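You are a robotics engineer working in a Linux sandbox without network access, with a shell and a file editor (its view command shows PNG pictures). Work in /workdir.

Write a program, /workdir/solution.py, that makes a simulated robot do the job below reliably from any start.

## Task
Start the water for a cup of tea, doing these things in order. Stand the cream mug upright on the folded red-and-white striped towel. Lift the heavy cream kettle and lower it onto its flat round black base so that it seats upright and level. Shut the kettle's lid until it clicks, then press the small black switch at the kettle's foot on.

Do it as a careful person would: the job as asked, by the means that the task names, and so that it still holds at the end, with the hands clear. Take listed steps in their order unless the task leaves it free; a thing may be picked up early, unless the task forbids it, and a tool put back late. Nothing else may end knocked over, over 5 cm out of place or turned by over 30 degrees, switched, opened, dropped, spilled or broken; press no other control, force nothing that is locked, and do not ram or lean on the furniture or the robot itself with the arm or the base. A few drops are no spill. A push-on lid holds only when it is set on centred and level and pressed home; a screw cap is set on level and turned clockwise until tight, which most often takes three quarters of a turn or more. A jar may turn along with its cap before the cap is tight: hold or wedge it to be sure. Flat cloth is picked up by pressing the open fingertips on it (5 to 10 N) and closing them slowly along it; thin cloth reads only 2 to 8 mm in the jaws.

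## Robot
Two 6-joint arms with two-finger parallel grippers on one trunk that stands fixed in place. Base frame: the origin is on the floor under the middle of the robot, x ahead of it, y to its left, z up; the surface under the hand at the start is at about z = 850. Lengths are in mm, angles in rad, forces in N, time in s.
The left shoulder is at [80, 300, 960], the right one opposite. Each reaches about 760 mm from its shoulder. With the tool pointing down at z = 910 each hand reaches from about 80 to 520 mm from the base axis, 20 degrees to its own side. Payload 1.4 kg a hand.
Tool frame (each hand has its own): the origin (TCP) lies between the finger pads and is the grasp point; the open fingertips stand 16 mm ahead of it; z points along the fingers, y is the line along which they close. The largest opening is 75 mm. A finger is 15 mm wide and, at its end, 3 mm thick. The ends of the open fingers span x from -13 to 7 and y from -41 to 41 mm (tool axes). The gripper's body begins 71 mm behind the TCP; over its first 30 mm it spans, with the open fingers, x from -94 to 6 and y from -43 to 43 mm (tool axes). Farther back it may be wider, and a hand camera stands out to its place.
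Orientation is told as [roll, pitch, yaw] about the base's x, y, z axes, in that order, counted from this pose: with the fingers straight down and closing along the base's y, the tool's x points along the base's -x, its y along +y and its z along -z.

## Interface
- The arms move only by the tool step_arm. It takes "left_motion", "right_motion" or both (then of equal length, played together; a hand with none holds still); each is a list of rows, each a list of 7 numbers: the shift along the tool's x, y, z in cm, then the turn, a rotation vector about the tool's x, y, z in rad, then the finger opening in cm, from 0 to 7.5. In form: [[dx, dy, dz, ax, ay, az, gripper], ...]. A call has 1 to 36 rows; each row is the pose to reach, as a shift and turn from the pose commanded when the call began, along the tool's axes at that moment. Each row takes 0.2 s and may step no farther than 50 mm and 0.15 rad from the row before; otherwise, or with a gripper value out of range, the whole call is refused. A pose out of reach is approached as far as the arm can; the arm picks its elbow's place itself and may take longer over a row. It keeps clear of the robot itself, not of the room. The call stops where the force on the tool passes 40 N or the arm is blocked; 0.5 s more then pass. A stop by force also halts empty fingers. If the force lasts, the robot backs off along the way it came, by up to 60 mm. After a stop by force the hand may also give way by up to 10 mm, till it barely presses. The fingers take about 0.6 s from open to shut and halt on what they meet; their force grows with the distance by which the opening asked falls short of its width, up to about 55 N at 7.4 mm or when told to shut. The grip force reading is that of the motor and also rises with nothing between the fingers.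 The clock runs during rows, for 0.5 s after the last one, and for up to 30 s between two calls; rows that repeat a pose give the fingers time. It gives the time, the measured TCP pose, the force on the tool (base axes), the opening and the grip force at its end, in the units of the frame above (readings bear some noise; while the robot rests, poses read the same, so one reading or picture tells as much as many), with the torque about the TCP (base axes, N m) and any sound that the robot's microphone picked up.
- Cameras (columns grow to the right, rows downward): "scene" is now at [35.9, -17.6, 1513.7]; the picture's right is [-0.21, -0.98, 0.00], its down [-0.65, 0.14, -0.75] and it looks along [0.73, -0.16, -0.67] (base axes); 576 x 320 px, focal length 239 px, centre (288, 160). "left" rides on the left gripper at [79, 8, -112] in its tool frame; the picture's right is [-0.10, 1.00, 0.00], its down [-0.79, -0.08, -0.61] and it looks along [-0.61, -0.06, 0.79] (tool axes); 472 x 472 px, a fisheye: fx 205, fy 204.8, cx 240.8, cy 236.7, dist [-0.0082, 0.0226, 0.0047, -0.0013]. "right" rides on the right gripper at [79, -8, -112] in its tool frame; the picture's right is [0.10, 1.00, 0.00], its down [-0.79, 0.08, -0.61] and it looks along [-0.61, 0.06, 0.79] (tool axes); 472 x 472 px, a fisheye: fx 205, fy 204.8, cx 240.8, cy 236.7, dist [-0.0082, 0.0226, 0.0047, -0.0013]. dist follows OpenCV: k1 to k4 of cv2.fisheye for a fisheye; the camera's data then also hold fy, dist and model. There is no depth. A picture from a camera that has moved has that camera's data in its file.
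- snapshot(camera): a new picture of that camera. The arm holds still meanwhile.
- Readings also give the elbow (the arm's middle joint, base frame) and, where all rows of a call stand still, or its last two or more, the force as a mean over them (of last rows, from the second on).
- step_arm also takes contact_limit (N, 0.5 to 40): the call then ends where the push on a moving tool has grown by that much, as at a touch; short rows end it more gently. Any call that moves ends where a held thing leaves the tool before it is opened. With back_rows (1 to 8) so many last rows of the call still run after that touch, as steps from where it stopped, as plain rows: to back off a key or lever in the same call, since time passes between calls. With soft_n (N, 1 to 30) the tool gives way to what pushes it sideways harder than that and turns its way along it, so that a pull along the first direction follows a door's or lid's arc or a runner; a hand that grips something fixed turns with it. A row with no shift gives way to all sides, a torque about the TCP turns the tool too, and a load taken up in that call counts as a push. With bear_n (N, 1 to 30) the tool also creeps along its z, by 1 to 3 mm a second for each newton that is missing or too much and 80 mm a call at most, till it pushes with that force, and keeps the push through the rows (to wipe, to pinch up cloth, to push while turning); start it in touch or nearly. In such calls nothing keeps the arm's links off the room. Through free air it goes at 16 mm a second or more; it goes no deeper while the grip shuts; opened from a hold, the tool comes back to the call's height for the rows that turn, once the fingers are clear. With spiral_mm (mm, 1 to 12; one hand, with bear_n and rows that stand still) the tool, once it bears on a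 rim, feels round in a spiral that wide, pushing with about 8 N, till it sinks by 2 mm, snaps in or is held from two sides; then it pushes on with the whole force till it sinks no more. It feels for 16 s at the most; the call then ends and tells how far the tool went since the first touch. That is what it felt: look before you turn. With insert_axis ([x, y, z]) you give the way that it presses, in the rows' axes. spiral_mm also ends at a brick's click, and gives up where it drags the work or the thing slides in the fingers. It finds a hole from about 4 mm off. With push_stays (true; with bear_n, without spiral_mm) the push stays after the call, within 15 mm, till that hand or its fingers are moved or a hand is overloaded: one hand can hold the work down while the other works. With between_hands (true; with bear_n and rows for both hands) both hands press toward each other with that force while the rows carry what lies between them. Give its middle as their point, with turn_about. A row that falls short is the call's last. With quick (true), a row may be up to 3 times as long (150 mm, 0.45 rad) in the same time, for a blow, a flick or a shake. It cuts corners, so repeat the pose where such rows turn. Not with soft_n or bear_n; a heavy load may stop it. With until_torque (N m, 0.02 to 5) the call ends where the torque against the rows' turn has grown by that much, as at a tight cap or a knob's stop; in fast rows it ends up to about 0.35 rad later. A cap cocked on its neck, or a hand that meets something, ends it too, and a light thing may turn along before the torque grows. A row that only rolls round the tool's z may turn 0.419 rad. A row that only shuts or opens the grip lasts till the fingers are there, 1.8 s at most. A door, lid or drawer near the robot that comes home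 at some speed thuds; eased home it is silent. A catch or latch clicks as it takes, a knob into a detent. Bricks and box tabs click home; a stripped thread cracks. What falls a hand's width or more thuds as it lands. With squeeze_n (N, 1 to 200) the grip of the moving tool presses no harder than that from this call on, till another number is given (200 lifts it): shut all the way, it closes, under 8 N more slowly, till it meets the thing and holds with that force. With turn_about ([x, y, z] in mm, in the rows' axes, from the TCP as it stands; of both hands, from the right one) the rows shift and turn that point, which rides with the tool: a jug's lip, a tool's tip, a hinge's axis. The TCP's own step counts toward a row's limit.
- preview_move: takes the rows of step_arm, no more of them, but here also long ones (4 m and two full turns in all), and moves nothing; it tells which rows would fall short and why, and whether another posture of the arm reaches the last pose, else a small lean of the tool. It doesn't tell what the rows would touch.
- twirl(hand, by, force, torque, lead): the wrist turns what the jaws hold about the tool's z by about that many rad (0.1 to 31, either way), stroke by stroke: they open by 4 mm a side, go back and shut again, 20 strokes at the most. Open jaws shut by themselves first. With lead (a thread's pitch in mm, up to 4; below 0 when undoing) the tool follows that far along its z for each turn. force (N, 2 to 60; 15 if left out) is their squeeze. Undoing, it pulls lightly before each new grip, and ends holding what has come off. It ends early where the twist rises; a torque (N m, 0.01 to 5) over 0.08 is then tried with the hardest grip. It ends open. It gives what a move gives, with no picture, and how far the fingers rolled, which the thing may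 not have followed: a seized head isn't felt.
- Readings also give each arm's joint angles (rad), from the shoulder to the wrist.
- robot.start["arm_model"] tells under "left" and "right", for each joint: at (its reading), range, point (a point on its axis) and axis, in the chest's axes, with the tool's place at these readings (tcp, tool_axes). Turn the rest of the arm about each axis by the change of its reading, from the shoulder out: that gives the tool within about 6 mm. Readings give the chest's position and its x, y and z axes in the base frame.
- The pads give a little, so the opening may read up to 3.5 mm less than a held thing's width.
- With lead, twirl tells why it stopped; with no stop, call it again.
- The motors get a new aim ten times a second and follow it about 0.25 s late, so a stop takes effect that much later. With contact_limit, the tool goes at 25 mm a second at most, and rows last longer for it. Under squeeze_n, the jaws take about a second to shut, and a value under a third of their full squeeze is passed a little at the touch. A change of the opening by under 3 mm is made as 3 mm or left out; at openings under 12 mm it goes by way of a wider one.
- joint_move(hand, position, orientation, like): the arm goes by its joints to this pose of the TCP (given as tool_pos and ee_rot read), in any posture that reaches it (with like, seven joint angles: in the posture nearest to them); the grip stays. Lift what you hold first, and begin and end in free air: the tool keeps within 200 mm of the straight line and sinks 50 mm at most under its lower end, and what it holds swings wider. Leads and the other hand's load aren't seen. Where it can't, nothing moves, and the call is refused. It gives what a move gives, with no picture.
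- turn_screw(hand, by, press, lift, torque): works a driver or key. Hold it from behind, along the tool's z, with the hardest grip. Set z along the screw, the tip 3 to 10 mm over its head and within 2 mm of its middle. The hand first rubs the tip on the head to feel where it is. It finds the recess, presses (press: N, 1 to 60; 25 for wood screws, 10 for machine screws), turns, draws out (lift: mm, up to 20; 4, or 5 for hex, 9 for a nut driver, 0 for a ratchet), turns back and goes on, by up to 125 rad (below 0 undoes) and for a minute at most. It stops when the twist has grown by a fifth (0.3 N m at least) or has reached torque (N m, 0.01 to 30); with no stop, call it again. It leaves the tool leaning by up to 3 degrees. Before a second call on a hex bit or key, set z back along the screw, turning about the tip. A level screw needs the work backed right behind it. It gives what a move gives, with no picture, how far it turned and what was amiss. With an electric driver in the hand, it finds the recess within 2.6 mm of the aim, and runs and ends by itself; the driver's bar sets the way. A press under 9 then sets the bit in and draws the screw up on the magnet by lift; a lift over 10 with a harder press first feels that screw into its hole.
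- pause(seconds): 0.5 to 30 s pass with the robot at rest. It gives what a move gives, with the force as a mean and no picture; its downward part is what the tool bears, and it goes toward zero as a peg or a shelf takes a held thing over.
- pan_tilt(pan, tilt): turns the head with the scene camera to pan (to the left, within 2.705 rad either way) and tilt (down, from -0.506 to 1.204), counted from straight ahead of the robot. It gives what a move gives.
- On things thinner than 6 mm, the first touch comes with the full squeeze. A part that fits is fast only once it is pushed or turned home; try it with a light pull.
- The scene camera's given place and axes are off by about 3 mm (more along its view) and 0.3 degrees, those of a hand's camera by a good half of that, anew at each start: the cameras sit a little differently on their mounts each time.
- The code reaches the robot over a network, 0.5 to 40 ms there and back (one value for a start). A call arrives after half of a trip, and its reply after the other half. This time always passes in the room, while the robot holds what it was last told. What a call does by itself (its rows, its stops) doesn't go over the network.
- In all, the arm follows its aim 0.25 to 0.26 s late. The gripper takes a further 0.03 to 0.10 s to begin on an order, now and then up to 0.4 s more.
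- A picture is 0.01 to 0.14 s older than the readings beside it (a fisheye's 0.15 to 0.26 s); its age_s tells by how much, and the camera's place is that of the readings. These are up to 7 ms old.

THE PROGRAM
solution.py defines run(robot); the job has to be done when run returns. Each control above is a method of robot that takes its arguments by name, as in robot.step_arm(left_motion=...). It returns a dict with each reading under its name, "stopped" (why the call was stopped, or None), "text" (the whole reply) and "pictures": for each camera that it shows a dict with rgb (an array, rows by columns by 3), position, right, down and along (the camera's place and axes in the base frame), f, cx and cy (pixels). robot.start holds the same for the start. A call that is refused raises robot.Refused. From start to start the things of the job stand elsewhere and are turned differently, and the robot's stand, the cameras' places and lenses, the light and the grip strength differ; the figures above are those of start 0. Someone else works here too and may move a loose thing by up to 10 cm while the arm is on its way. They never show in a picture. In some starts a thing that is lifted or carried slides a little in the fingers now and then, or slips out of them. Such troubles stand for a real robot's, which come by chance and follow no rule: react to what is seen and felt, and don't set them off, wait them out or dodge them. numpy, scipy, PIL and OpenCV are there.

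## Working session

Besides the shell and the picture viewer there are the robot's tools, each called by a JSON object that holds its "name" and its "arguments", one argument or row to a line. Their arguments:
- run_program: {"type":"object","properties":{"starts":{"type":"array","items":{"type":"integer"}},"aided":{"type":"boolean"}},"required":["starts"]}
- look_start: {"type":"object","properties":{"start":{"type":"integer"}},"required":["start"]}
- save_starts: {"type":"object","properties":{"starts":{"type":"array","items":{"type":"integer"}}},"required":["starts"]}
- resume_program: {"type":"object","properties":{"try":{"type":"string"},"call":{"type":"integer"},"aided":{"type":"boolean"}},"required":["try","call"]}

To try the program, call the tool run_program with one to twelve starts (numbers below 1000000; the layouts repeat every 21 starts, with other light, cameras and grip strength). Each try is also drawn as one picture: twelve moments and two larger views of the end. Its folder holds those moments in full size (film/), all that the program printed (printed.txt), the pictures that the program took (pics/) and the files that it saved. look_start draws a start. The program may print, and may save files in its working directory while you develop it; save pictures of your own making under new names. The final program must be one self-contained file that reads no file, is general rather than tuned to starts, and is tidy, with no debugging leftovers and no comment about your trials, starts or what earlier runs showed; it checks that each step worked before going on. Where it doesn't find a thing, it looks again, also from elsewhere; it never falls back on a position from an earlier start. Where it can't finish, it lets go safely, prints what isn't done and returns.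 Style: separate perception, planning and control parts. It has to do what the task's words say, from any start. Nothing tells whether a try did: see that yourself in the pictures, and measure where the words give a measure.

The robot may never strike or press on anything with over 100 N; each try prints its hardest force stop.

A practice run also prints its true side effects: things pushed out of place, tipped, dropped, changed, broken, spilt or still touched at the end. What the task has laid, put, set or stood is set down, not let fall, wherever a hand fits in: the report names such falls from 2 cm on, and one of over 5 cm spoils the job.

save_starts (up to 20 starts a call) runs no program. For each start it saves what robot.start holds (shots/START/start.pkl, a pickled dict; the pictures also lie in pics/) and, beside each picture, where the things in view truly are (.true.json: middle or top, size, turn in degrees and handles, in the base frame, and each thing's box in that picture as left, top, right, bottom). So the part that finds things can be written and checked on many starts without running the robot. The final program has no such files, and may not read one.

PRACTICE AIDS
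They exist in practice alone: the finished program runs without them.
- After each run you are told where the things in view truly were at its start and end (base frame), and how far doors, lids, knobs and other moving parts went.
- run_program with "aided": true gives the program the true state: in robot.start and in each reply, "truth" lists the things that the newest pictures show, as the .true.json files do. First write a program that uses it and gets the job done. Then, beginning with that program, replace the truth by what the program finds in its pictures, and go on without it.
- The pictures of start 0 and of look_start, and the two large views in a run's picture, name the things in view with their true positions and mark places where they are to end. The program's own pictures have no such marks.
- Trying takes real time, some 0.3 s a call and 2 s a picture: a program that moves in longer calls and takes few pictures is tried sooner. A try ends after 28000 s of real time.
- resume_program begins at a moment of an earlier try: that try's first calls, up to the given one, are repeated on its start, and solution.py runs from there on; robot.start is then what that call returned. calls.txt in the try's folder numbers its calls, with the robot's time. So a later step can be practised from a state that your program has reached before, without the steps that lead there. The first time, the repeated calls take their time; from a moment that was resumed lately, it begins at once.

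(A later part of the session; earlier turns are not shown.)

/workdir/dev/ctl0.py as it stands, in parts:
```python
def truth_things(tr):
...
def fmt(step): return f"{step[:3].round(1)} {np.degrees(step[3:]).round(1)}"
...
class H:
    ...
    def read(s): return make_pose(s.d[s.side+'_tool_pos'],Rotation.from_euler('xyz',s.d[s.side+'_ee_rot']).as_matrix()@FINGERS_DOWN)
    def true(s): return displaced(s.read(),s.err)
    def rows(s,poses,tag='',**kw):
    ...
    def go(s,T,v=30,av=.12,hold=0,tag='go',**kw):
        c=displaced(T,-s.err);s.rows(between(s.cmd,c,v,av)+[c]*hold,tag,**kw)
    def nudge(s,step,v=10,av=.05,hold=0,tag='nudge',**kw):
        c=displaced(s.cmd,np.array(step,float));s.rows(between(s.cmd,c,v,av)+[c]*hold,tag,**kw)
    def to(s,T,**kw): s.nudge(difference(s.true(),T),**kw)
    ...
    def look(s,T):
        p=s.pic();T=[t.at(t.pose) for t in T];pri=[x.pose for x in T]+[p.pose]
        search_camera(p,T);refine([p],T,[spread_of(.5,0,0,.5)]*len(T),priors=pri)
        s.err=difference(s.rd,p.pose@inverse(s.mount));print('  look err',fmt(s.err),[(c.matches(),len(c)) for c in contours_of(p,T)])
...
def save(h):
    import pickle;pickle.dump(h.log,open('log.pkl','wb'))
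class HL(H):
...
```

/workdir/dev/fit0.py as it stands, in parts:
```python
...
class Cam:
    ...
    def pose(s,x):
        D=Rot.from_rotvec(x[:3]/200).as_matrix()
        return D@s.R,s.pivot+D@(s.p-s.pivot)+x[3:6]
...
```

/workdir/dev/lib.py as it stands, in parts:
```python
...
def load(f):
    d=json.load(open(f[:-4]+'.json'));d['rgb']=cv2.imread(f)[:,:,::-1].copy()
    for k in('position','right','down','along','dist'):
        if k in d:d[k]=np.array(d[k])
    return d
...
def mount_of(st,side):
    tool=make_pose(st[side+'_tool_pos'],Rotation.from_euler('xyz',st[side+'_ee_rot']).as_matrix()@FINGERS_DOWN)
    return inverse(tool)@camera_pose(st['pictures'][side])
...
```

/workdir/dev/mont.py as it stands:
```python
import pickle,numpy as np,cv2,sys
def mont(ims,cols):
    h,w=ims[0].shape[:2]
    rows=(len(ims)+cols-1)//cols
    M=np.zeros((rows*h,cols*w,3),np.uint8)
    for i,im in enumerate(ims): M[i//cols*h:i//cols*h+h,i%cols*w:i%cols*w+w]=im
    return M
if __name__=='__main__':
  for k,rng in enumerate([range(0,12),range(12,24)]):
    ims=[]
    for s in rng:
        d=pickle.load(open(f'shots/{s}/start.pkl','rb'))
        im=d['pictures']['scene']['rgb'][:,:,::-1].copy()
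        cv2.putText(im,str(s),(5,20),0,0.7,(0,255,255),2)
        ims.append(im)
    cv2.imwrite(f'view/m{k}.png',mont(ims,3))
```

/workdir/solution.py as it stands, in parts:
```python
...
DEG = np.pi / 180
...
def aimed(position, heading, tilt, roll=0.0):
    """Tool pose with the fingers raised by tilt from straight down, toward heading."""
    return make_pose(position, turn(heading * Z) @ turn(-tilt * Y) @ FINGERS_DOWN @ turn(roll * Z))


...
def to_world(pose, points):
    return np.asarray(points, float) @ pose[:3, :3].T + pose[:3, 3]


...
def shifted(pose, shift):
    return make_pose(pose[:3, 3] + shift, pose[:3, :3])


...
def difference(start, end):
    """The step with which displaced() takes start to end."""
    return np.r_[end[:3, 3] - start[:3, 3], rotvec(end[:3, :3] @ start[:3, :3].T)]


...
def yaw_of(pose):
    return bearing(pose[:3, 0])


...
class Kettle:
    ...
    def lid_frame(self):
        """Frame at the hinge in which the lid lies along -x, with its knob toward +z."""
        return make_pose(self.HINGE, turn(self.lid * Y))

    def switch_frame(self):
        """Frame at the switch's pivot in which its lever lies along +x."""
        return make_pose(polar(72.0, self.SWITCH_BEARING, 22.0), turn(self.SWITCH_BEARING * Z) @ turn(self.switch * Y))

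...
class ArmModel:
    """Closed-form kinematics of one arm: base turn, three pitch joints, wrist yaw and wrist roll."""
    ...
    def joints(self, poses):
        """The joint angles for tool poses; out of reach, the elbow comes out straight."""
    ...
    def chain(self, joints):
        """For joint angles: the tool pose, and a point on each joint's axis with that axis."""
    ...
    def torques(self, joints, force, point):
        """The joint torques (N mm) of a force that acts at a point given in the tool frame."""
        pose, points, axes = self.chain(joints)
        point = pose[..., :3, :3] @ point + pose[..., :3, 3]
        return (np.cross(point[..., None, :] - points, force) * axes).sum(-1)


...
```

```bash
cd /workdir && cat src/30_picture.py src/40_arm.py
```

```text
# ======================================================================== perception
# A spread is the expected error of a pose: x, y, z in mm, then turns about x, y, z.

def spread_of(across, up, lean, yaw):
    return np.array([across, across, up, lean * DEG, lean * DEG, yaw * DEG]) + 1e-6


def camera_pose(data):
    axes = np.array([data["right"], data["down"], data["along"]]).T
    return make_pose(data["position"], Rotation.from_matrix(axes).as_matrix())


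class Picture:
    """One camera picture, with the camera's estimated pose and the pixels that the robot leaves clear."""
    DIRECTIONS = 12

    def __init__(self, data, pose, spread, pivot=None):
        self.data, self.pose, self.spread = data, pose, spread
        self.pivot = pose[:3, 3] if pivot is None else pivot
        self.rgb = np.asarray(data["rgb"], np.float32)
        green, blue = self.rgb[..., 1], self.rgb[..., 2]
        self.cream = cv2.GaussianBlur(np.maximum(green + 0.8 * (green - blue), 0), (0, 0), 0.7)
        self.clear = np.zeros(green.shape, np.uint8)
        self.clear[2:-2, 2:-2] = 1
        if "dist" in data:
            v, u = np.indices(green.shape)
            self.clear[np.hypot(u - data["cx"], v - data["cy"]) > 0.48 * len(green)] = 0
        self._edge_distances = None

    @property
    def eye(self):
        return self.pose[:3, 3]

    def project(self, points):
        local, data = to_local(self.pose, points), self.data
        if "dist" in data:
            off_axis = np.maximum(np.hypot(local[..., 0], local[..., 1]), 1e-9)
            angle = np.arctan2(off_axis, local[..., 2])
            square = np.minimum(angle, 1.6) ** 2
            scale = angle * (1 + square * np.polyval(data["dist"][::-1], square)) / off_axis
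        else:
            scale = 1 / np.maximum(local[..., 2], 1.0)
        return local[..., :2] * scale[..., None] * (data["f"], data.get("fy", data["f"])) + (data["cx"], data["cy"])

    def lookup(self, image, pixels):
        """The image's nearest values; those of its border stand for all that lies outside."""
        u, v = (np.clip(np.rint(pixels[..., k]), 0, image.shape[1 - k] - 1).astype(int) for k in (0, 1))
        return image[v, u]

    def cover(self, points, margin=0):
        """Mark the convex hull of these points as hidden."""
        hull = cv2.convexHull(np.rint(np.clip(self.project(points), -2000, 2000)).astype(np.int32))
        cv2.fillConvexPoly(self.clear, hull, 0)
        if margin:
            cv2.polylines(self.clear, [hull], True, 0, 2 * margin)

    def edge_distances(self):
        """For each direction of falling brightness, each pixel's distance to such an edge."""
        if self._edge_distances is None:
            level = np.log(self.cream + 25)
            fall = [(-500 * cv2.Sobel(level, cv2.CV_32F, *order)).astype(np.int16) for order in ((1, 0), (0, 1))]
            edges = (cv2.Canny(*fall, 90, 200, L2gradient=True) > 0) & (self.clear > 0)
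            direction = np.arctan2(fall[1], fall[0])
            self._edge_distances = np.stack([
                cv2.distanceTransform(np.uint8(~(edges & (np.cos(direction - a) > 0.88))), cv2.DIST_L2, 3)
                for a in 2 * np.pi * np.arange(self.DIRECTIONS) / self.DIRECTIONS], -1)
        return self._edge_distances


class Contour:
    """The part of a thing's outline that a picture should show."""

    def __init__(self, picture, thing, others=(), round_only=False):
        rows = thing.outline(picture.eye, round_only)
        rows = rows[picture.lookup(picture.clear, picture.project(rows[:, :3])) > 0]
        if not round_only:
            rows = rows[self.in_sight(rows[:, :3], picture.eye, [thing, *others])]
        self.picture, self.points, self.shades = picture, rows[:, :3], rows[:, 9]
        self.pixels = picture.project(self.points)
        self.slopes = np.stack([picture.project(self.points + axis) - self.pixels for axis in (X, Y, Z)], -1)
        across = unit(np.einsum("nij,nj->ni", self.slopes, rows[:, 3:6]))[:, ::-1] * (1, -1)
        self.normals = across * np.sign(np.einsum("ni,nij,nj->n", across, self.slopes, rows[:, 6:9]))[:, None]

    def __len__(self):
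        return len(self.points)

    @staticmethod
    def in_sight(points, eye, things):
        """Follow each point's ray to the eye, in strides as long as the room round it."""
        ray, length = unit(eye - points), np.linalg.norm(eye - points, axis=1)
        gone, seen = np.full(len(points), 7.0), np.ones(len(points), bool)
        for _ in range(14):
            going = np.flatnonzero(seen & (gone < length))
            if not len(going):
                break
            room = np.min([t.distance(points[going] + gone[going, None] * ray[going]) for t in things], axis=0)
            seen[going] = room > -1.2
            gone[going] += np.maximum(room, 0.35 * gone[going].clip(10, 40))
        return seen

    def jacobian(self, pivot):
        """How far each edge moves outward, in pixels, for a small step of the thing about the pivot."""
        gradient = np.einsum("ni,nij->nj", self.normals, self.slopes)
        return np.c_[gradient, np.cross(self.points - pivot, gradient)]

    def nearness(self, steps, pivot, tolerance):
        """For each step of the thing, and each of its points: 1 on a fitting edge, 0 far from any, 0.4 if hidden."""
        spins = Rotation.from_rotvec(steps[:, 3:]).as_matrix()
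        pixels = self.picture.project((self.points - pivot) @ spins.transpose(0, 2, 1) + pivot + steps[:, None, :3])
        maps = self.picture.edge_distances()
        u, v = (np.clip(np.rint(pixels[..., k]), 0, maps.shape[1 - k] - 1).astype(int) for k in (0, 1))
        direction = np.rint(bearing(self.normals * self.shades[:, None]) * maps.shape[2] / (2 * np.pi)).astype(int)
        near = 1 / (1 + (maps[v, u, direction % maps.shape[2]] / tolerance) ** 2)
        return np.where(self.picture.clear[v, u] > 0, near, 0.4)

    def find_edges(self, reach):
        """The offset of the best edge within reach along each normal, and whether there is one."""
        offsets = np.arange(-reach - 1, reach + 1.01, 0.25)
        probes = self.pixels[:, None] + offsets[:, None] * self.normals[:, None]
        level = map_coordinates(self.picture.cream, [probes[..., 1], probes[..., 0]], order=1, mode="nearest")
        fall = (level[:, :-8] - level[:, 8:]) * self.shades[:, None]
        contrast = np.minimum(fall / (level[:, :-8] + level[:, 8:] + 30), 0.25)[:, 1:-1]
        offsets = offsets[5:-5]
        peaks = (fall[:, 1:-1] >= fall[:, :-2]) & (fall[:, 1:-1] > fall[:, 2:])
        merit = np.where(peaks, contrast * np.exp(-0.5 * (offsets / reach) ** 2), 0)
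        return offsets[merit.argmax(1)], merit.max(1) > 0.03

    def matches(self):
        """How many of the points lie on an edge of the right kind."""
        offsets, found = self.find_edges(2.5)
        return int((found & (np.abs(offsets) <= 1.3)).sum())

    def support(self):
        return self.matches() / max(len(self), 1)


def contours_of(picture, things, hiders=()):
    everything = [*things, *hiders]
    return [Contour(picture, thing, [t for t in everything if t is not thing]) for thing in things]


def search_step(contours, pivot, spread, widest, tries=2000):
    """The rigid step within the spread that best lays the contours on edges, by annealed sampling."""
    contours = [c for c in contours if len(c)]
    if not contours:
        return np.zeros(6)
    random = np.random.default_rng(0)
    jacobian = np.concatenate([c.jacobian(pivot) for c in contours])
    stiffness = jacobian.T @ jacobian / len(jacobian)
    steps = np.r_[np.zeros((1, 6)), random.normal(size=(tries, 6)) * spread]
    for tolerance in np.geomspace(widest, 1.2, 6):
        merit = sum(c.nearness(steps, pivot, tolerance).sum(1) for c in contours) / len(jacobian)
        best = steps[np.argsort(0.004 * ((steps / spread) ** 2).sum(1) - merit)[:40]]
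        scatter = np.linalg.cholesky(np.linalg.inv(stiffness / (0.45 * tolerance) ** 2 + np.diag(4 / spread ** 2)))
        steps = np.r_[best, np.repeat(best, 15, 0) + random.normal(size=(600, 6)) @ scatter.T]
    return best[0]


def search_thing(pictures, thing, spread, widest, hiders=()):
    """Move the thing to where the pictures show it."""
    contours = [Contour(picture, thing, hiders) for picture in pictures]
    thing.pose = displaced(thing.pose, search_step(contours, thing.position, spread, widest))


def search_camera(picture, things, hiders=()):
    """Move the picture's camera to where it shows the things as they stand."""
    step = search_step(contours_of(picture, things, hiders), picture.pivot, picture.spread, 7.0, tries=3000)
    picture.pose = inverse(displaced(np.eye(4), step, picture.pivot)) @ picture.pose


def refine(pictures, things, spreads, hiders=(), reaches=(4, 3, 2, 2), priors=None):
    """Fit the poses of things and cameras together to the edges, each held to its prior by its spread."""
    movers = [*things, *pictures]
    priors = priors or [m.pose for m in movers]
    firmness = 1 / np.concatenate([*spreads, *(p.spread for p in pictures)]) ** 2
    for reach in reaches:
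        pivots = [t.position for t in things] + [p.pivot for p in pictures]
        blocks, offsets = [], []
        for k, picture in enumerate(pictures, len(things)):
            for i, contour in enumerate(contours_of(picture, things, hiders)):
                offset, found = contour.find_edges(reach)
                block = np.zeros((len(contour), 6 * len(movers)))
                block[:, 6 * i:6 * i + 6] = contour.jacobian(pivots[i])
                block[:, 6 * k:6 * k + 6] = -contour.jacobian(pivots[k])
                blocks.append(block[found])
                offsets.append(offset[found])
        jacobian, offsets = np.concatenate(blocks), np.concatenate(offsets)
        gone = np.concatenate([difference(shifted(np.eye(4), pivot), m.pose @ inverse(prior) @ shifted(np.eye(4), pivot))
                               for m, prior, pivot in zip(movers, priors, pivots)])
        step = np.zeros(len(firmness))
        for _ in range(6):
            weights = 2 / (1 + ((offsets - jacobian @ step) / (0.35 * reach)) ** 2)
            step = np.linalg.solve(jacobian.T @ (jacobian * weights[:, None]) + np.diag(firmness),
                                   jacobian.T @ (weights * offsets) - firmness * gone)
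        for mover, part, pivot in zip(movers, step.reshape(-1, 6), pivots):
            mover.pose = displaced(mover.pose, part, pivot)


# ======================================================================== planning

class ArmModel:
    """Closed-form kinematics of one arm: base turn, three pitch joints, wrist yaw and wrist roll."""
    STIFFNESS = 1e3 * np.array([80.0, 80.0, 80.0, 10.0, 10.0, 10.0])  # N mm per rad

    def __init__(self, start, side):
        model = start["arm_model"][side]
        points = np.array(model["point"]) + start["chest position"]
        axes, at = np.array(model["axis"]), np.array(model["at"])
        tool = make_pose(np.add(model["tcp"], start["chest position"]), np.array(model["tool_axes"]).T)
        foot, shoulder, _, elbow, wrist, on_yaw_axis, on_roll_axis = points
        hub = on_roll_axis + axes[6] * ((on_yaw_axis - on_roll_axis) @ axes[6])
        self.foot = np.r_[foot[:2], shoulder[2]]
        self.offset, self.upper, self.fore, self.link = (
            np.linalg.norm(b - a) for a, b in ((self.foot, shoulder), (shoulder, elbow), (elbow, wrist), (wrist, hub)))
        self.hub = to_local(tool, hub) * (1, 0, 1)
        self.straight = at[3] - np.arccos(unit(elbow - shoulder) @ unit(wrist - elbow))
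        self.ranges = np.array(model["range"])[[0, 1, 3, 4, 5, 6]]
        self.ranges[4] -= np.pi / 2
        self.ranges[2, 0] = self.straight

    def joints(self, poses):
        """The joint angles for tool poses; out of reach, the elbow comes out straight."""
        poses = np.asarray(poses)
        hub = poses[..., :3, :3] @ self.hub + poses[..., :3, 3]
        ahead = unit((hub - self.foot) * (1, 1, 0))
        across = np.cross(Z, ahead)
        sideways = np.clip((poses[..., :3, 2] * across).sum(-1), -1, 1)
        link = unit(poses[..., :3, 2] - sideways[..., None] * across)
        span = hub - self.link * link - self.foot - self.offset * ahead
        bend = np.arccos(np.clip(((span ** 2).sum(-1) - self.upper ** 2 - self.fore ** 2)
                                 / (2 * self.upper * self.fore), -1, 1))
        lift = (np.arctan2((span * ahead).sum(-1), span[..., 2])
                - np.arctan2(self.fore * np.sin(bend), self.upper + self.fore * np.cos(bend)))
        pitch = wrap(np.arctan2((link * ahead).sum(-1), link[..., 2]) - lift - bend - self.straight)
        yaw_axis = np.cross(across, link)
        roll = np.arctan2((poses[..., :3, 1] * yaw_axis).sum(-1), (poses[..., :3, 0] * yaw_axis).sum(-1))
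        return np.stack([bearing(ahead), lift, bend + self.straight, pitch, np.arcsin(sideways), roll], -1)

    def chain(self, joints):
        """For joint angles: the tool pose, and a point on each joint's axis with that axis."""
        base, lift, bend, pitch, yaw, roll = np.moveaxis(np.asarray(joints), -1, 0)
        ahead, across = polar(1.0, base), polar(1.0, base + np.pi / 2)
        upper, fore, link = (polar(np.sin(a), base, np.cos(a))
                             for a in (lift, lift + bend - self.straight, lift + bend + pitch))
        shoulder = self.foot + self.offset * ahead
        elbow = shoulder + self.upper * upper
        wrist = elbow + self.fore * fore
        hub = wrist + self.link * link
        yaw_axis = np.cross(across, link)
        fingers = np.cos(yaw)[..., None] * link + np.sin(yaw)[..., None] * across
        closing = np.cos(roll)[..., None] * np.cross(fingers, yaw_axis) + np.sin(roll)[..., None] * yaw_axis
        pose = np.zeros(np.shape(base) + (4, 4))
        pose[..., :3, :3] = np.stack([np.cross(closing, fingers), closing, fingers], -1)
        pose[..., :3, 3] = hub - pose[..., :3, :3] @ self.hub
        pose[..., 3, 3] = 1
        points = np.stack([self.foot + 0 * ahead, shoulder, elbow, wrist, hub, hub], -2)
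        return pose, points, np.stack([Z + 0 * ahead, across, across, across, -yaw_axis, -fingers], -2)

    def spare_travel(self, joints):
        """How far the joint that is nearest to a limit can still go."""
        return np.minimum(joints - self.ranges[:, 0], self.ranges[:, 1] - joints).min(-1)

    def torques(self, joints, force, point):
        """The joint torques (N mm) of a force that acts at a point given in the tool frame."""
        pose, points, axes = self.chain(joints)
        point = pose[..., :3, :3] @ point + pose[..., :3, 3]
        return (np.cross(point[..., None, :] - points, force) * axes).sum(-1)
```

```bash
cd /workdir && cat dev/lib.py dev/ctl0.py dev/e6.py dev/v.py
```

```text
import glob,json,pickle,time,sys,os,re
sys.path.insert(0,'/workdir/dev')
from mont import mont
exec(compile(''.join(open(f).read() for f in sorted(glob.glob('/workdir/src/*.py'))),'all','exec'))
def load(f):
    d=json.load(open(f[:-4]+'.json'));d['rgb']=cv2.imread(f)[:,:,::-1].copy()
    for k in('position','right','down','along','dist'):
        if k in d:d[k]=np.array(d[k])
    return d
def truth_things(tr):
    T={}
    for t in tr:
        n=t['name']
        if 'centre' not in t: continue
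        c=np.array(t['centre']);y=t.get('yaw',0)*DEG
        if n=='mug':T['mug']=Thing('mug',Mug(),upright(*(c-polar(19.,y))[:2],t['foot_top_z'][0],y))
        if n=='kettle':T['kettle']=Thing('kettle',Kettle(),upright(*(c-polar(31.5,y))[:2],t['foot_top_z'][0],y))
        if n=='kettle base':T['base']=Thing('base',Base(),upright(c[0],c[1],850.,0))
    return T
def start_truth(s):
    tr=[]
    for c in('scene','left','right'):tr+=json.load(open(f'/workdir/shots/{s%21}/pics/000_{c}.true.json'))['things']
    T=truth_things(tr);tw=[t for t in tr if 'towel' in t['name']][0]
    return T,np.array(tw['centre']),tw['yaw']*DEG,tr
def draw(pic,things,sc=1.5,hiders=()):
    im=(255*(pic.rgb[:,:,::-1]/255)**.7);im[pic.clear==0]*=(1,.75,.75);im=cv2.resize(im.astype(np.uint8),None,fx=sc,fy=sc,interpolation=cv2.INTER_CUBIC)
    for c in contours_of(pic,things,hiders):
        if not len(c):continue
        o,f=c.find_edges(2.5)
        for q,k in zip(c.pixels,f&(abs(o)<=1.3)):
            x,y=np.rint((q+.5)*sc-.5).astype(int);im[max(y,0):y+2,max(x,0):x+2]=(0,255,0) if k else (255,0,255)
    return np.ascontiguousarray(im[::-1,::-1]) if 'dist' in pic.data else im
def mount_of(st,side):
    tool=make_pose(st[side+'_tool_pos'],Rotation.from_euler('xyz',st[side+'_ee_rot']).as_matrix()@FINGERS_DOWN)
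    return inverse(tool)@camera_pose(st['pictures'][side])
np.set_printoptions(suppress=True,precision=1,linewidth=200)
def fmt(step): return f"{step[:3].round(1)} {np.degrees(step[3:]).round(1)}"
def truth_things(tr):
    T={}
    for t in tr:
        n=t['name']
        if 'centre' not in t: continue
        c=np.array(t['centre']);y=t.get('yaw',0)*DEG
        if n=='mug':T['mug']=Thing('mug',Mug(),upright(*(c-polar(19.,y))[:2],t['foot_top_z'][0],y))
        if n=='kettle':T['kettle']=Thing('kettle',Kettle(),upright(*(c-polar(31.5,y))[:2],t['foot_top_z'][0],y))
        if n=='kettle base':T['base']=Thing('base',Base(),upright(c[0],c[1],850.,0))
    return T
np.set_printoptions(suppress=True,precision=1,linewidth=200)
def fmt(step): return f"{step[:3].round(1)} {np.degrees(step[3:]).round(1)}"
def tstr(d,names=('kettle','kettle lid','kettle switch')):
    return ' | '.join(f"{t['name']} {t['centre']} "+(f"y{t['yaw']} tilt{t['tilt']} {t['foot_top_z']}" if 'yaw' in t else f"now {t['now']}") for t in d.get('truth',[]) if t['name'] in names and 'centre' in t)
class H:
    def __init__(s,robot,side):
        s.r=robot;s.side=side;s.d=robot.start;s.cmd=s.read();s.err=np.zeros(6);s.w=75.;s.log=[];s.A=ArmModel(robot.start,side);s.verbose=True
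        s.mount=inverse(s.read())@camera_pose(robot.start['pictures'][side]);s.names=('kettle',)
    def read(s): return make_pose(s.d[s.side+'_tool_pos'],Rotation.from_euler('xyz',s.d[s.side+'_ee_rot']).as_matrix()@FINGERS_DOWN)
    def true(s): return displaced(s.read(),s.err)
    def rows(s,poses,tag='',**kw):
        for i in range(0,len(poses),36):
            ch=poses[i:i+36];rows=[]
            for P in ch:
                D=inverse(s.cmd)@P;rows.append([*map(float,D[:3,3]/10),*map(float,rotvec(D[:3,:3])),s.w/10])
            s.d=d=s.r.step_arm(**{s.side+'_motion':rows},**kw);s.cmd=ch[-1];h=s.side
            extra={k:v for k,v in d.items() if not k.startswith(('left_','right_','chest','head','truth','pictures','text','time_s','stopped')) and 'joints allow' not in k}
            print(f"{tag} t={d['time_s']} p={s.read()[:3,3]} lag={fmt(difference(s.cmd,s.read()))} F={d[h+'_contact_force']} T={d[h+'_ft_torque']} w={d[h+'_width']} g={d[h+'_gripper_force']} stop={d['stopped']} {extra} {tstr(d,s.names)}")
            s.log.append(dict(tag=tag,cmd=s.cmd,read=s.read(),F=d[h+'_contact_force'],T=d[h+'_ft_torque'],truth=d.get('truth')))
            if d['stopped']: s.cmd=s.read();break
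    def go(s,T,v=30,av=.12,hold=0,tag='go',**kw):
        c=displaced(T,-s.err);s.rows(between(s.cmd,c,v,av)+[c]*hold,tag,**kw)
    def nudge(s,step,v=10,av=.05,hold=0,tag='nudge',**kw):
        c=displaced(s.cmd,np.array(step,float));s.rows(between(s.cmd,c,v,av)+[c]*hold,tag,**kw)
    def to(s,T,**kw): s.nudge(difference(s.true(),T),**kw)
    def grip(s,w,n=3,**kw): s.w=w;s.rows([s.cmd]*n,'grip',**kw)
    def pic(s,sp=spread_of(7,10,3,3)):
        d=s.r.snapshot(camera=s.side)['pictures'][s.side];s.rd=camera_pose(d)@inverse(s.mount);tool=displaced(s.rd,s.err)
        p=Picture(d,tool@s.mount,sp,tool[:3,3])
        for h in Gripper.hulls(s.d[s.side+'_width']): p.cover(to_world(tool,h),4)
        return p
    def look(s,T):
        p=s.pic();T=[t.at(t.pose) for t in T];pri=[x.pose for x in T]+[p.pose]
        search_camera(p,T);refine([p],T,[spread_of(.5,0,0,.5)]*len(T),priors=pri)
        s.err=difference(s.rd,p.pose@inverse(s.mount));print('  look err',fmt(s.err),[(c.matches(),len(c)) for c in contours_of(p,T)])
def handle_grasp(k,head,tilt,zbar=112,depth=20):
    P=aimed((0,0,0),head,tilt);bar=to_world(k.pose,[124.7,0,zbar])
    return shifted(P,bar-P[:3,:3]@[-15,0,-depth])

def save(h):
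    import pickle;pickle.dump(h.log,open('log.pkl','wb'))
class HL(H):
    W=0.;com=np.zeros(3)
    def c(s,P,W):
        q=s.A.joints(P);return s.A.chain(q-s.A.torques(q,-W*Z,s.com)/s.A.STIFFNESS)[0]
    def carry(s,P,W=None,v=10,av=.03,tag='carry',hold=1,n=1,**kw):
        W=s.W if W is None else W
        n=max(n,len(between(s.aim,P,v,av)),int(abs(W-s.W)/1.0));st=difference(s.aim,P)
        s.rows([s.c(displaced(s.aim,st*k/n),s.W+(W-s.W)*k/n) for k in [*range(1,n+1)]+[n]*hold],tag,**kw)
        s.aim,s.W=P,W;print('      off',fmt(difference(P,s.read())))
    def scene(s):
        d=s.r.snapshot(camera='scene')['pictures']['scene'];p=Picture(d,camera_pose(d),spread_of(2,2,.2,.2))
        T,pts,_=s.A.chain(s.A.joints(s.read()))
        for h in Gripper.hulls(s.d[s.side+'_width']): p.cover(to_world(s.true(),h),4)
        o=np.r_[np.eye(3),-np.eye(3)]*50
        for i in(1,2,3): p.cover(np.r_[pts[i]+o,pts[i+1]+o])
        return p
    def look_held(s,k,others):
        k.pose=s.true()@s.inhand
        p=s.pic(spread_of(10,15,3,3));sc=s.scene();others=[t.at(t.pose) for t in others]
        search_thing([p],k,spread_of(3,3,2,2),4);rel=inverse(p.pose)@k.pose
        search_thing([sc],k,spread_of(10,15,3,3),4);p.pose=k.pose@inverse(rel);p.pivot=(p.pose@inverse(s.mount))[:3,3]
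        refine([p,sc],[k,*others],[spread_of(10,10,3,3)]+[spread_of(2,0,0,2)]*len(others),reaches=(6,4,3,2,2))
        tool=p.pose@inverse(s.mount);s.err=difference(s.rd,tool);old=s.inhand;s.inhand=inverse(tool)@k.pose
        print('  held err',fmt(s.err),'kettle',fmt(difference(np.eye(4),k.pose)),'slide',fmt(difference(tool@old,k.pose)),[o.position for o in others],[[(c.matches(),len(c)) for c in contours_of(q,[k,*others])] for q in(p,sc)])
def run(robot):
    T=truth_things(robot.start['truth']);k=T['kettle'];b=T['base']
    robot.pan_tilt(pan=-0.1,tilt=0.75)
    h=HL(robot,'right');A=h.A;G=handle_grasp(k,HEAD*DEG,TILT*DEG)
    back=-polar(75.,HEAD*DEG)
    h.go(shifted(h.read(),110*Z));h.w=45
    h.go(shifted(G,back+60*Z));h.look(T.values())
    h.go(shifted(G,back));h.look(T.values())
    h.to(G);h.look(T.values());print('miss',fmt(difference(G,h.true())))
    h.to(G);h.grip(0,5);h.inhand=inverse(h.true())@k.pose;others=[b,T['mug']];h.look_held(k,others)
    h.aim=h.read();h.com=to_local(h.true(),to_world(k.pose,[8,0,80]))
    def bring(K,**kw): h.carry(displaced(h.aim,difference(h.true(),K@inverse(h.inhand))),**kw)
    h.carry(h.aim,12);h.look_held(k,others)
    h.carry(shifted(h.aim,50*Z),14);h.look_held(k,others)
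    bring(upright(*k.position[:2],895,yaw_of(k.pose)));h.look_held(k,others)
    goal=upright(*b.position[:2],892,YAW*DEG)
    bring(goal,v=15);h.look_held(k,others)
    bring(goal);h.look_held(k,others)
    bring(shifted(goal,-10*Z),v=4);h.look_held(k,others)
    bring(shifted(goal,-28*Z),v=4);h.look_held(k,others)
    h.carry(h.aim,7);h.look_held(k,others)
    h.carry(h.aim,0);h.look_held(k,others)
    h.grip(45);h.nudge([*(-80*unit(h.true()[:3,2]*(1,1,0))),0,0,0]);h.look([k,b]);save(h)
import sys,cv2,numpy as np,glob
sys.path.insert(0,'dev')
from mont import mont
# usage: v.py scale cols files...
sc=float(sys.argv[1]);cols=int(sys.argv[2]);ims=[]
for f in sys.argv[3:]:
    im=cv2.imread(f)
    if im.shape[0]==im.shape[1]: im=im[::-1,::-1]
    im=(255*(im/255.)**0.7).astype(np.uint8)
    im=cv2.resize(im,None,fx=sc,fy=sc,interpolation=cv2.INTER_CUBIC)
    cv2.putText(im,f.split('/')[-1][:-4],(5,15),0,0.5,(0,255,255),1)
    ims.append(im)
H=max(i.shape[0] for i in ims);W=max(i.shape[1] for i in ims)
ims=[np.pad(i,((0,H-i.shape[0]),(0,W-i.shape[1]),(0,0))) for i in ims]
cv2.imwrite('view/v.png',mont(ims,cols))
```

```bash
cd /workdir && ls runs/009_start0 runs/009_start0/film | head -40; tail -5 runs/009_start0/calls.txt; python3 - <<'E'
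import json
for t in json.load(open('shots/0/pics/000_scene.true.json'))['things']: print(t)
E
```

```text
runs/009_start0:
calls.txt
film
film.png
log.pkl
pics
printed.txt
solution.py

runs/009_start0/film:
00_0s.png
01_5s.png
02_11s.png
03_15s.png
04_17s.png
05_18s.png
06_24s.png
07_25s.png
08_27s.png
09_30s.png
10_35s.png
11_39s.png
38 34.8 s snapshot
39 34.9 s snapshot
40 37.0 s step_arm
41 39.4 s step_arm
42 39.4 s snapshot
{'name': 'mug', 'centre': [463.0, -151.0, 897.0], 'size': [116.0, 78.0, 95.0], 'yaw': 106.0, 'tilt': 0, 'foot_top_z': [850.0, 945.0], 'handles': [[448.0, -100.0, 905.0]], 'box': [283, 189, 319, 227]}
{'name': 'folded tea towel', 'centre': [487.0, 132.0, 858.0], 'size': [158.0, 164.0, 17.0], 'yaw': -137.0, 'tilt': 0, 'foot_top_z': [849.0, 867.0], 'box': [174, 202, 245, 264]}
{'name': 'kettle', 'centre': [669.0, -136.0, 948.0], 'size': [219.0, 156.0, 196.0], 'yaw': -85.0, 'tilt': 0, 'foot_top_z': [850.0, 1046.0], 'handles': [[677.0, -229.0, 963.0]], 'box': [248, 127, 310, 193]}
{'name': 'kettle base', 'top': [712.0, -389.0, 867.0], 'size': [20.0, 20.0], 'yaw': -175.0}
{'name': 'kettle lid', 'centre': [672.0, -157.0, 1106.0], 'handles': [[673.0, -178.0, 1126.0]], 'moves': 'turns', 'axis': [1.0, 0.08, 0.0], 'pivot': [672.0, -166.0, 1049.0], 'now': 81.9, 'shut_open': [0.0, 82.0], 'box': [280, 100, 296, 136]}
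{'name': 'kettle switch', 'centre': [575.0, -167.0, 872.0], 'handles': [[571.0, -170.0, 876.0]], 'moves': 'turns', 'axis': [0.57, -0.82, 0.0], 'pivot': [607.0, -145.0, 872.0], 'now': -0.0, 'shut_open': [0.0, 14.0], 'box': [288, 183, 302, 193]}
{'name': 'tasting bowl', 'centre': [467.0, 381.0, 878.0], 'size': [124.0, 118.0, 56.0], 'yaw': 5.0, 'tilt': 0, 'foot_top_z': [850.0, 906.0], 'box': [87, 225, 139, 266]}
{'name': 'tasting bowl', 'centre': [456.0, 521.0, 878.0], 'size': [124.0, 118.0, 56.0], 'yaw': 5.0, 'tilt': 0, 'foot_top_z': [850.0, 906.0], 'box': [33, 252, 84, 284]}
{'name': 'wooden spoon', 'centre': [540.0, -518.0, 858.0], 'size': [299.0, 48.0, 16.0], 'yaw': -85.0, 'tilt': 0, 'foot_top_z': [850.0, 866.0], 'handles': [[535.0, -459.0, 856.0]], 'box': [366, 180, 399, 191]}
{'name': 'tasting counter fifth bay top drawer', 'centre': [547.0, 214.0, 706.0], 'handles': [[366.0, 199.0, 730.0]], 'moves': 'slides', 'axis': [-1.0, -0.08, 0.0], 'now': -0.0, 'shut_open': [0.0, 336.0], 'box': [83, 246, 285, 317]}
{'name': 'kettle base', 'centre': [712.0, -389.0, 861.0], 'size': [179.0, 179.0, 23.0], 'yaw': 95.0, 'tilt': 0, 'foot_top_z': [850.0, 873.0], 'box': [318, 142, 349, 175]}
{'name': 'tasting bowl', 'centre': [444.0, 660.0, 878.0], 'size': [124.0, 118.0, 56.0], 'yaw': 5.0, 'tilt': 0, 'foot_top_z': [850.0, 906.0]}
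{'name': 'tasting counter sixth door', 'centre': [460.0, -388.0, 461.0], 'handles': [[395.0, -139.0, 680.0]], 'moves': 'turns', 'axis': [0.0, 0.0, 1.0], 'pivot': [477.0, -680.0, 110.0], 'now': 0.0, 'shut_open': [0.0, 92.0], 'box': [285, 212, 410, 309]}
{'name': 'rice cooker heat dial', 'centre': [755.0, 322.0, 902.0], 'handles': [[757.0, 322.0, 902.0]], 'moves': 'turns', 'axis': [-1.0, -0.08, 0.0], 'pivot': [766.0, 323.0, 902.0], 'now': 210.0, 'shut_open': [210.0, 0.0], 'box': [151, 165, 161, 176]}
```

View /workdir/start0/pics/000_scene.png

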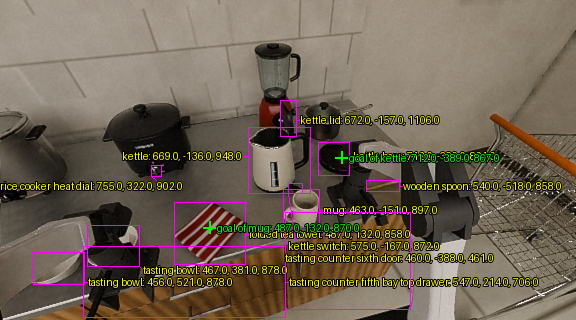

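```bash
cd /workdir && cat > dev/mkresume.py <<'E'
from lib import *
st=pickle.load(open('shots/0/start.pkl','rb'))
log=pickle.load(open('runs/009_start0/log.pkl','rb'))
print('ARM=',{k:st[k] for k in('arm_model','chest position')})
print('CMD=np.array(',log[-1]['cmd'].tolist(),')')
print('MOUNT=np.array(',mount_of(st,'right').tolist(),')')
E
cat > dev/e7.py <<'E'
def mk(robot):
    h=HL.__new__(HL);h.r=robot;h.side='right';h.d=robot.pause(seconds=0.5);h.cmd=CMD;h.err=np.zeros(6);h.w=45.;h.log=[];h.A=ArmModel(ARM,'right');h.mount=MOUNT
    h.names=('kettle','kettle lid','kettle switch');return h
def push(h,aim,F,point,F0,n=4,hold=1,tag='push',**kw):
    q=h.A.joints(aim)
    h.rows([h.A.chain(q+h.A.torques(q,F0+(F-F0)*k/n,point)/h.A.STIFFNESS)[0] for k in [*range(1,n+1)]+[n]*hold],tag,**kw)
def run(robot):
    h=mk(robot);robot.snapshot(camera='scene');T=truth_things(robot.snapshot(camera='scene')['truth']);k=T['kettle'];b=T['base']
    print(k.position,yaw_of(k.pose)/DEG)
    h.w=0
    def at(a,off=8):
        k.shape.lid=a*DEG;p=to_world(k.pose@k.shape.lid_frame(),[-72,-30,off]);k.shape.lid=82*DEG
        P=aimed(p,-10*DEG,68*DEG);return shifted(P,-12*P[:3,2])
    P=at(82,35)
    h.go(shifted(h.read(),[-30,0,60]));h.go(shifted(P,[-90,0,0]));h.look([k]);h.go(P);h.look([k])
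    h.go(P)
    for a in range(82,-1,-8):
        h.go(at(a),v=5,tag=f'a{a}')
    h.go(at(0,4),v=5,tag='a0')
    aim=h.cmd;robot.snapshot(camera='right');robot.snapshot(camera='scene');F0=np.zeros(3)
    for f in range(2,30,2):
        push(h,aim,-f*Z,np.array([0,0,14.]),F0,tag=f'F{f}');F0=-f*Z
        if 'lick' in h.d['text']: print(h.d['text']);break
    push(h,aim,0*Z,np.array([0,0,14.]),F0,n=max(4,f),tag='release')
    h.nudge([0,0,40,0,0,0]);h.nudge([-80,0,0,0,0,0]);robot.snapshot(camera='right');robot.snapshot(camera='scene');save(h)
E
python3 dev/mkresume.py > dev/res.py && cat src/*.py dev/ctl0.py dev/res.py dev/e7.py > solution.py
```

```text
(no output)
```

{"name": "resume_program", "arguments": {
  "try": "009_start0",
  "call": 42,
  "aided": true
}}

```text
start 0: the program ran to its end; ended at 75 s after 34 calls; force stops 0; side effects: none; picture: runs/010_start0/film.png
truly, at the start (base frame, mm): mug middle [463.0, -151.0, 897.0], turned 106.0 degrees; folded tea towel middle [487.0, 132.0, 858.0], turned -137.0 degrees; kettle middle [669.0, -136.0, 948.0], turned -85.0 degrees; kettle base top [712.0, -389.0, 867.0], turned -175.0 degrees; kettle lid middle [672.0, -157.0, 1106.0], turned to 81.9 degrees (shut 0.0, open 82.0); kettle switch middle [575.0, -167.0, 872.0], turned to -0.0 degrees (shut 0.0, open 14.0); tasting bowl middle [467.0, 381.0, 878.0], turned 5.0 degrees; tasting bowl middle [456.0, 521.0, 878.0], turned 5.0 degrees; wooden spoon middle [540.0, -518.0, 858.0], turned -85.0 degrees; tasting counter fifth bay top drawer middle [547.0, 214.0, 706.0], slid to -0.0 (shut 0.0, open 336.0); kettle base middle [712.0, -389.0, 861.0], turned 95.0 degrees; tasting bowl middle [444.0, 660.0, 878.0], turned 5.0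 degrees; tasting counter sixth door middle [460.0, -388.0, 461.0], turned to 0.0 degrees (shut 0.0, open 92.0); rice cooker heat dial middle [755.0, 322.0, 902.0], turned to 210.0 degrees (shut 210.0, open 0.0)
truly, at the end (base frame, mm): mug middle [463.0, -151.0, 897.0], turned 106.0 degrees; folded tea towel middle [487.0, 132.0, 858.0], turned -137.0 degrees; kettle middle [705.0, -423.0, 964.0], turned -109.0 degrees; kettle base top [712.0, -390.0, 867.0], turned -175.0 degrees; kettle lid middle [715.0, -396.0, 1065.0], turned to -0.0 degrees (shut 0.0, open 82.0); kettle switch middle [606.0, -414.0, 888.0], turned to 0.0 degrees (shut 0.0, open 14.0); tasting bowl middle [467.0, 381.0, 878.0], turned 5.0 degrees; tasting bowl middle [456.0, 521.0, 878.0], turned 5.0 degrees; kettle base middle [712.0, -390.0, 861.0], turned 95.0 degrees; wooden spoon middle [540.0, -518.0, 858.0], turned -85.0 degrees; tasting counter fifth bay top drawer middle [547.0, 214.0, 706.0], slid to -0.0 (shut 0.0, open 336.0); saucepan lid middle [930.0, -381.0, 965.0], turned -85.0 degrees; tasting bowl middle [444.0, 660.0, 878.0], turned 5.0 degrees; saucepan middle [937.0, -464.0, 899.0], turned -85.0 degrees; blender speed dial middle [921.0, -184.0, 935.0], turned to 0.0 degrees (shut 0.0, open 120.0); rice cooker heat dial middle [755.0, 322.0, 902.0], turned to 210.0 degrees (shut 210.0, open 0.0)
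truly, parts that move: kettle lid turns from 0 (shut) to 82 (open) degrees: 81.9 at the start, -0 to 82 on the way, -0 at the end; kettle switch turns from 0 (shut) to 14 (open) degrees: -0 at the start, -0 to -0 on the way, 0 at the end; tasting counter fifth bay top drawer slides from 0 (shut) to 336 (open) mm: -0 at the start, -0 to -0 on the way, -0 at the end; tasting counter sixth door turns from 0 (shut) to 92 (open) degrees: 0 at the start, 0 to 0 on the way, 0 at the end; rice cooker heat dial turns from 210 (shut) to 0 (open) degrees: 210 at the start, 210 to 210 on the way, 210 at the end; blender speed dial turns from 0 (shut) to 120 (open) degrees: 0 at the start, 0 to 0 on the way, 0 at the end
8.6 stop=None {} kettle [705.0, -423.0, 964.0] y-109.0 tilt0 [866.0, 1062.0] | kettle lid [715.0, -396.0, 1067.0] now 2.0 | kettle switch [606.0, -414.0, 888.0] now 0.0
F10 t=67.0 p=[ 674.4 -367.4 1086.8] lag=[ 38.   -3.4 115.4] [ -1.8 -20.7   0. ] F=[-3.7, 0.3, 9.2] T=[0.0, -0.14, 0.0] w=0.0 g=38.8 stop=None {} kettle [705.0, -423.0, 964.0] y-109.0 tilt0 [866.0, 1062.0] | kettle lid [715.0, -396.0, 1067.0] now 1.8 | kettle switch [606.0, -414.0, 888.0] now 0.0
F12 t=68.5 p=[ 673.9 -366.  1083.3] lag=[ 48.6  -3.2 131.6] [ -1.7 -24.3   0.2] F=[-4.7, 0.4, 10.4] T=[-0.03, -0.17, -0.01] w=0.0 g=38.7 stop=None {'heard': 'click'} kettle [705.0, -423.0, 964.0] y-109.0 tilt0 [866.0, 1062.0] | kettle lid [715.0, -396.0, 1065.0] now -0.0 | kettle switch [606.0, -414.0, 888.0] now 0.0
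time_s: 68.5
left_tool_pos: [307.3, 299.8, 885.2]
left_ee_rot: [0.005, -0.009, -0.01]
left_contact_force: [0.3, 0.4, 0.2]
left_ft_torque: [-0.01, 0.02, 0.0]
left_width: 75.0
left_gripper_force: 0.2
left_joint angles: [0.005, 0.136, 0.0, 2.063, 0.934, 1.576, -0.003]
left_elbow: [116.0, 300.1, 1221.9]
right_tool_pos: [673.9, -366.0, 1083.3]
right_ee_rot: [-0.028, -1.22, -0.174]
right_contact_force: [-4.7, 0.4, 10.4]
right_ft_torque: [-0.03, -0.17, -0.01]
right_width: 0.0
right_gripper_force: 38.7
right_joint angles: [-0.079, 0.543, 0.0, 1.185, 0.195, 1.689, 0.033]
right_elbow: [216.0, -312.0, 1186.1]
right joints allow a turn about the tool's z of: [2.094, -2.094]
chest position: [-0.5, 0.4, 960.1]
chest axes: [[1.0, 0.0, 0.0003], [0.0, 1.0, -0.0002], [-0.0003, 0.0002, 1.0]]
head pan, tilt: [-0.098, 0.75]
heard: click
release t=71.7 p=[ 676.  -367.4 1091.9] lag=[0.8 0.9 9.2] [-0.1 -1.3  0.2] F=[1.2, -0.1, 1.7] T=[0.02, 0.01, -0.02] w=0.0 g=39.5 stop=None {} kettle [705.0, -423.0, 964.0] y-109.0 tilt0 [866.0, 1062.0] | kettle lid [715.0, -396.0, 1065.0] now -0.0 | kettle switch [606.0, -414.0, 888.0] now 0.0
nudge t=73.0 p=[ 673.8 -366.9 1126.5] lag=[-1.4  1.4  3.8] [-0.  -0.7  0.3] F=[-6.4, 0.5, -4.4] T=[0.0, -0.12, -0.01] w=0.0 g=39.1 stop=None {} kettle [705.0, -423.0, 964.0] y-109.0 tilt0 [866.0, 1062.0] | kettle lid [715.0, -396.0, 1065.0] now -0.0 | kettle switch [606.0, -414.0, 888.0] now 0.0
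nudge t=75.1 p=[ 597.2 -368.3 1118.8] lag=[ 2.  -0.  -3.9] [ 0.3  0.6 -0.1] F=[5.9, -0.4, 1.3] T=[0.0, 0.05, -0.04] w=0.0 g=38.8 stop=None {} kettle [705.0, -423.0, 964.0] y-109.0 tilt0 [866.0, 1062.0] | kettle lid [715.0, -396.0, 1065.0] now -0.0 | kettle switch [606.0, -414.0, 888.0] now 0.0
```

```bash
cd /workdir && cut -c1-330 runs/010_start0/printed.txt | sed 's/kettle \[705.*1062.0\] |//; s/| kettle switch.*//; s/w=0.0 g=[0-9.]*//' | head -32; ls runs/010_start0/pics | grep png
```

```text
[ 715.3 -393.2  866. ] -109.0
go t=41.4 p=[ 580.4 -508.9 1010.8] lag=[ 3.4 -0.2 -0.6] [-0.2 -0.3 -0.1] F=[5.4, -2.2, -0.4] T=[-0.07, -0.09, -0.06]  stop=None {}  kettle lid [698.0, -443.0, 1122.0] now 81.9 
go t=43.0 p=[ 559.7 -465.6 1138.3] lag=[ 2.  -2.2 -7.4] [ 0.2  0.9 -0. ] F=[-4.3, 0.6, -4.6] T=[-0.05, -0.11, 0.04]  stop=None {}  kettle lid [698.0, -443.0, 1122.0] now 81.9 
  look err [ 4.9 -3.3 -7.5] [1.4 1.2 2.8] [(129, 148)]
go t=44.6 p=[ 641.  -459.5 1156.7] lag=[-1.9  0.7  3.5] [-0.2 -0.4  0.4] F=[-12.4, 3.0, -8.1] T=[-0.08, -0.14, 0.09]  stop=None {}  kettle lid [698.0, -443.0, 1122.0] now 81.9 
  look err [ 4.  -3.8 -9.2] [1.3 2.1 2.2] [(61, 65)]
go t=45.6 p=[ 643.  -458.7 1159.1] lag=[-0.7  0.9  4.2] [-0.1 -0.1  0.1] F=[7.0, -1.8, 5.2] T=[0.07, 0.09, 0.04]  stop=None {}  kettle lid [698.0, -443.0, 1122.0] now 81.9 
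a82 t=47.4 p=[ 651.4 -435.2 1154.1] lag=[-1.  -0.8  3. ] [-0.2 -0.1  0.2] F=[6.4, -2.2, 5.0] T=[0.02, 0.1, 0.07]  stop=None {}  kettle lid [698.0, -443.0, 1122.0] now 81.9 
a74 t=48.5 p=[ 653.7 -428.4 1153.1] lag=[-2.  -3.6  3. ] [-0.4 -0.1 -0.3] F=[-7.0, 0.6, -4.1] T=[-0.03, 0.0, 0.0]  stop=None {}  kettle lid [699.0, -440.0, 1122.0] now 78.1 
a66 t=49.6 p=[ 656.9 -416.7 1153.3] lag=[-2.  -1.1  5.5] [-0.3 -0.2  0.1] F=[0.1, 0.5, 1.0] T=[-0.03, 0.07, 0.04]  stop=None {}  kettle lid [715.0, -396.0, 1068.0] now 2.9 
a58 t=50.7 p=[ 659.7 -407.6 1151.7] lag=[-2.3 -0.9  7.7] [-0.3 -0.4  0.2] F=[3.3, -0.6, 4.0] T=[-0.02, 0.11, 0.1]  stop=None {}  kettle lid [715.0, -396.0, 1068.0] now 2.9 
a50 t=51.8 p=[ 663.1 -400.4 1143.9] lag=[-1.7 -2.   4.9] [-0.3 -0.2  0.2] F=[1.5, -0.1, 2.2] T=[-0.03, 0.12, 0.04]  stop=None {}  kettle lid [715.0, -396.0, 1068.0] now 2.9 
a42 t=52.9 p=[ 666.5 -391.4 1134.5] lag=[-0.9 -0.6  1.7] [-0.2  0.1  0.2] F=[0.6, 0.2, 1.6] T=[-0.02, 0.06, 0.05]  stop=None {}  kettle lid [715.0, -396.0, 1068.0] now 2.9 
a34 t=54.0 p=[ 669.6 -386.1 1125.7] lag=[-0.1 -2.   0.1] [-0.2  0.3  0.2] F=[-4.1, 0.1, -1.4] T=[0.01, 0.01, 0.06]  stop=None {}  kettle lid [715.0, -396.0, 1068.0] now 2.9 
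a26 t=55.1 p=[ 672.2 -379.4 1116.7] lag=[ 0.5 -0.9 -0.8] [-0.1  0.4  0.3] F=[3.8, -0.5, 3.2] T=[0.0, 0.08, 0.04]  stop=None {}  kettle lid [715.0, -396.0, 1068.0] now 2.9 
a18 t=56.3 p=[ 674.4 -375.5 1105.4] lag=[ 1.1 -1.6 -3.2] [-0.1  0.7  0.2] F=[4.8, -0.7, 4.1] T=[-0.05, 0.15, 0.07]  stop=None {}  kettle lid [715.0, -396.0, 1068.0] now 2.9 
a10 t=57.4 p=[ 677.4 -372.3 1097. ] lag=[ 3.  -1.7 -2.1] [-0.2  0.1  0.2] F=[11.5, -1.8, 4.5] T=[0.0, 0.09, 0.08]  stop=None {}  kettle lid [715.0, -396.0, 1068.0] now 2.8 
a2 t=58.5 p=[ 680.9 -370.4 1096.6] lag=[ 5.8 -1.8  7.4] [-0.3 -1.6  0.2] F=[6.8, -1.0, 3.6] T=[-0.01, 0.03, 0.04]  stop=None {}  kettle lid [715.0, -396.0, 1067.0] now 2.7 
a0 t=59.4 p=[ 681.  -370.1 1096.2] lag=[ 5.8 -1.8 13.5] [-0.4 -2.4  0. ] F=[5.9, -0.5, 3.4] T=[-0.04, 0.04, 0.06]  stop=None {}  kettle lid [715.0, -396.0, 1067.0] now 2.7 
F2 t=60.9 p=[ 680.7 -369.7 1094.3] lag=[10.9 -2.1 35.3] [-0.8 -6.4  0.1] F=[4.0, -0.9, 4.2] T=[-0.01, 0.04, 0.02]  stop=None {}  kettle lid [715.0, -396.0, 1067.0] now 2.5 
F4 t=62.5 p=[ 679.6 -370.  1092.7] lag=[16.4 -3.2 56.7] [ -1.  -10.3   0.1] F=[-1.3, -0.7, 4.4] T=[-0.02, -0.06, 0.0]  stop=None {}  kettle lid [715.0, -396.0, 1067.0] now 2.3 
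F6 t=64.0 p=[ 678.1 -368.9 1091.5] lag=[22.7 -3.  77.8] [ -1.3 -13.8   0. ] F=[-1.6, 0.1, 6.1] T=[-0.03, -0.11, 0.04]  stop=None {}  kettle lid [715.0, -396.0, 1067.0] now 2.2 
F8 t=65.5 p=[ 677.1 -368.6 1089.7] lag=[30.7 -3.6 97.6] [ -1.4 -17.6  -0.2] F=[3.0, -0.6, 10.5] T=[-0.08, -0.05, 0.01]  stop=None {}  kettle lid [715.0, -396.0, 1067.0] now 2.0 
F10 t=67.0 p=[ 674.4 -367.4 1086.8] lag=[ 38.   -3.4 115.4] [ -1.8 -20.7   0. ] F=[-3.7, 0.3, 9.2] T=[0.0, -0.14, 0.0]  stop=None {}  kettle lid [715.0, -396.0, 1067.0] now 1.8 
F12 t=68.5 p=[ 673.9 -366.  1083.3] lag=[ 48.6  -3.2 131.6] [ -1.7 -24.3   0.2] F=[-4.7, 0.4, 10.4] T=[-0.03, -0.17, -0.01]  stop=None {'heard': 'click'}  kettle lid [715.0, -396.0, 1065.0] now -0.0 
time_s: 68.5
left_tool_pos: [307.3, 299.8, 885.2]
left_ee_rot: [0.005, -0.009, -0.01]
left_contact_force: [0.3, 0.4, 0.2]
left_ft_torque: [-0.01, 0.02, 0.0]
left_width: 75.0
left_gripper_force: 0.2
049_right.png
052_scene.png
053_scene.png
056_right.png
058_right.png
075_right.png
076_scene.png
088_right.png
089_scene.png
```

```bash
cd /workdir && tail -3 runs/010_start0/calls.txt && sed -i 's/009_start0/010_start0/' dev/mkresume.py && python3 dev/mkresume.py > dev/res.py && sed -n '1,/^def run/p' dev/e7.py | sed '$d' > dev/e8.py && cat >> dev/e8.py <<'E'
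def run(robot):
    h=mk(robot);T=truth_things(robot.snapshot(camera='scene')['truth']);k=T['kettle'];b=T['base'];k.shape.lid=0
    h.w=0;h.names=('kettle','kettle switch')
    tip=np.array([7,0,16.])
    def at(off):
        p=to_world(k.pose@k.shape.switch_frame(),[41,0,1+off])
        P=aimed(p,-10*DEG,50*DEG);return shifted(P,-P[:3,:3]@tip)
    h.go(shifted(at(150),[-40,0,0]));h.look([k,b]);h.go(at(40));h.look([k,b]);h.to(at(15));h.look([k,b]);print(fmt(difference(at(15),h.true())))
    robot.snapshot(camera='scene')
    h.to(at(0),v=4);h.look([k,b]);print(fmt(difference(at(0),h.true())))
    aim=h.cmd;F0=np.zeros(3)
    for f in range(1,30,1):
        push(h,aim,-f*Z,tip,F0,tag=f'F{f}',n=2);F0=-f*Z
        if h.d.get('heard'): break
    robot.snapshot(camera='right')
    push(h,aim,0*Z,tip,F0,n=max(4,f),tag='release')
    h.nudge([-10,0,40,0,0,0]);robot.snapshot(camera='right');h.nudge([-80,0,50,0,0,0]);robot.snapshot(camera='right');h.nudge([-80,-100,50,0,0,0],v=30);robot.snapshot(camera='scene');print(robot.pause(seconds=20).get('heard'));robot.snapshot(camera='scene');save(h)
E
cat src/*.py dev/ctl0.py dev/res.py dev/e8.py > solution.py
```

```text
74 75.1 s step_arm
75 75.1 s snapshot
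76 75.1 s snapshot
```

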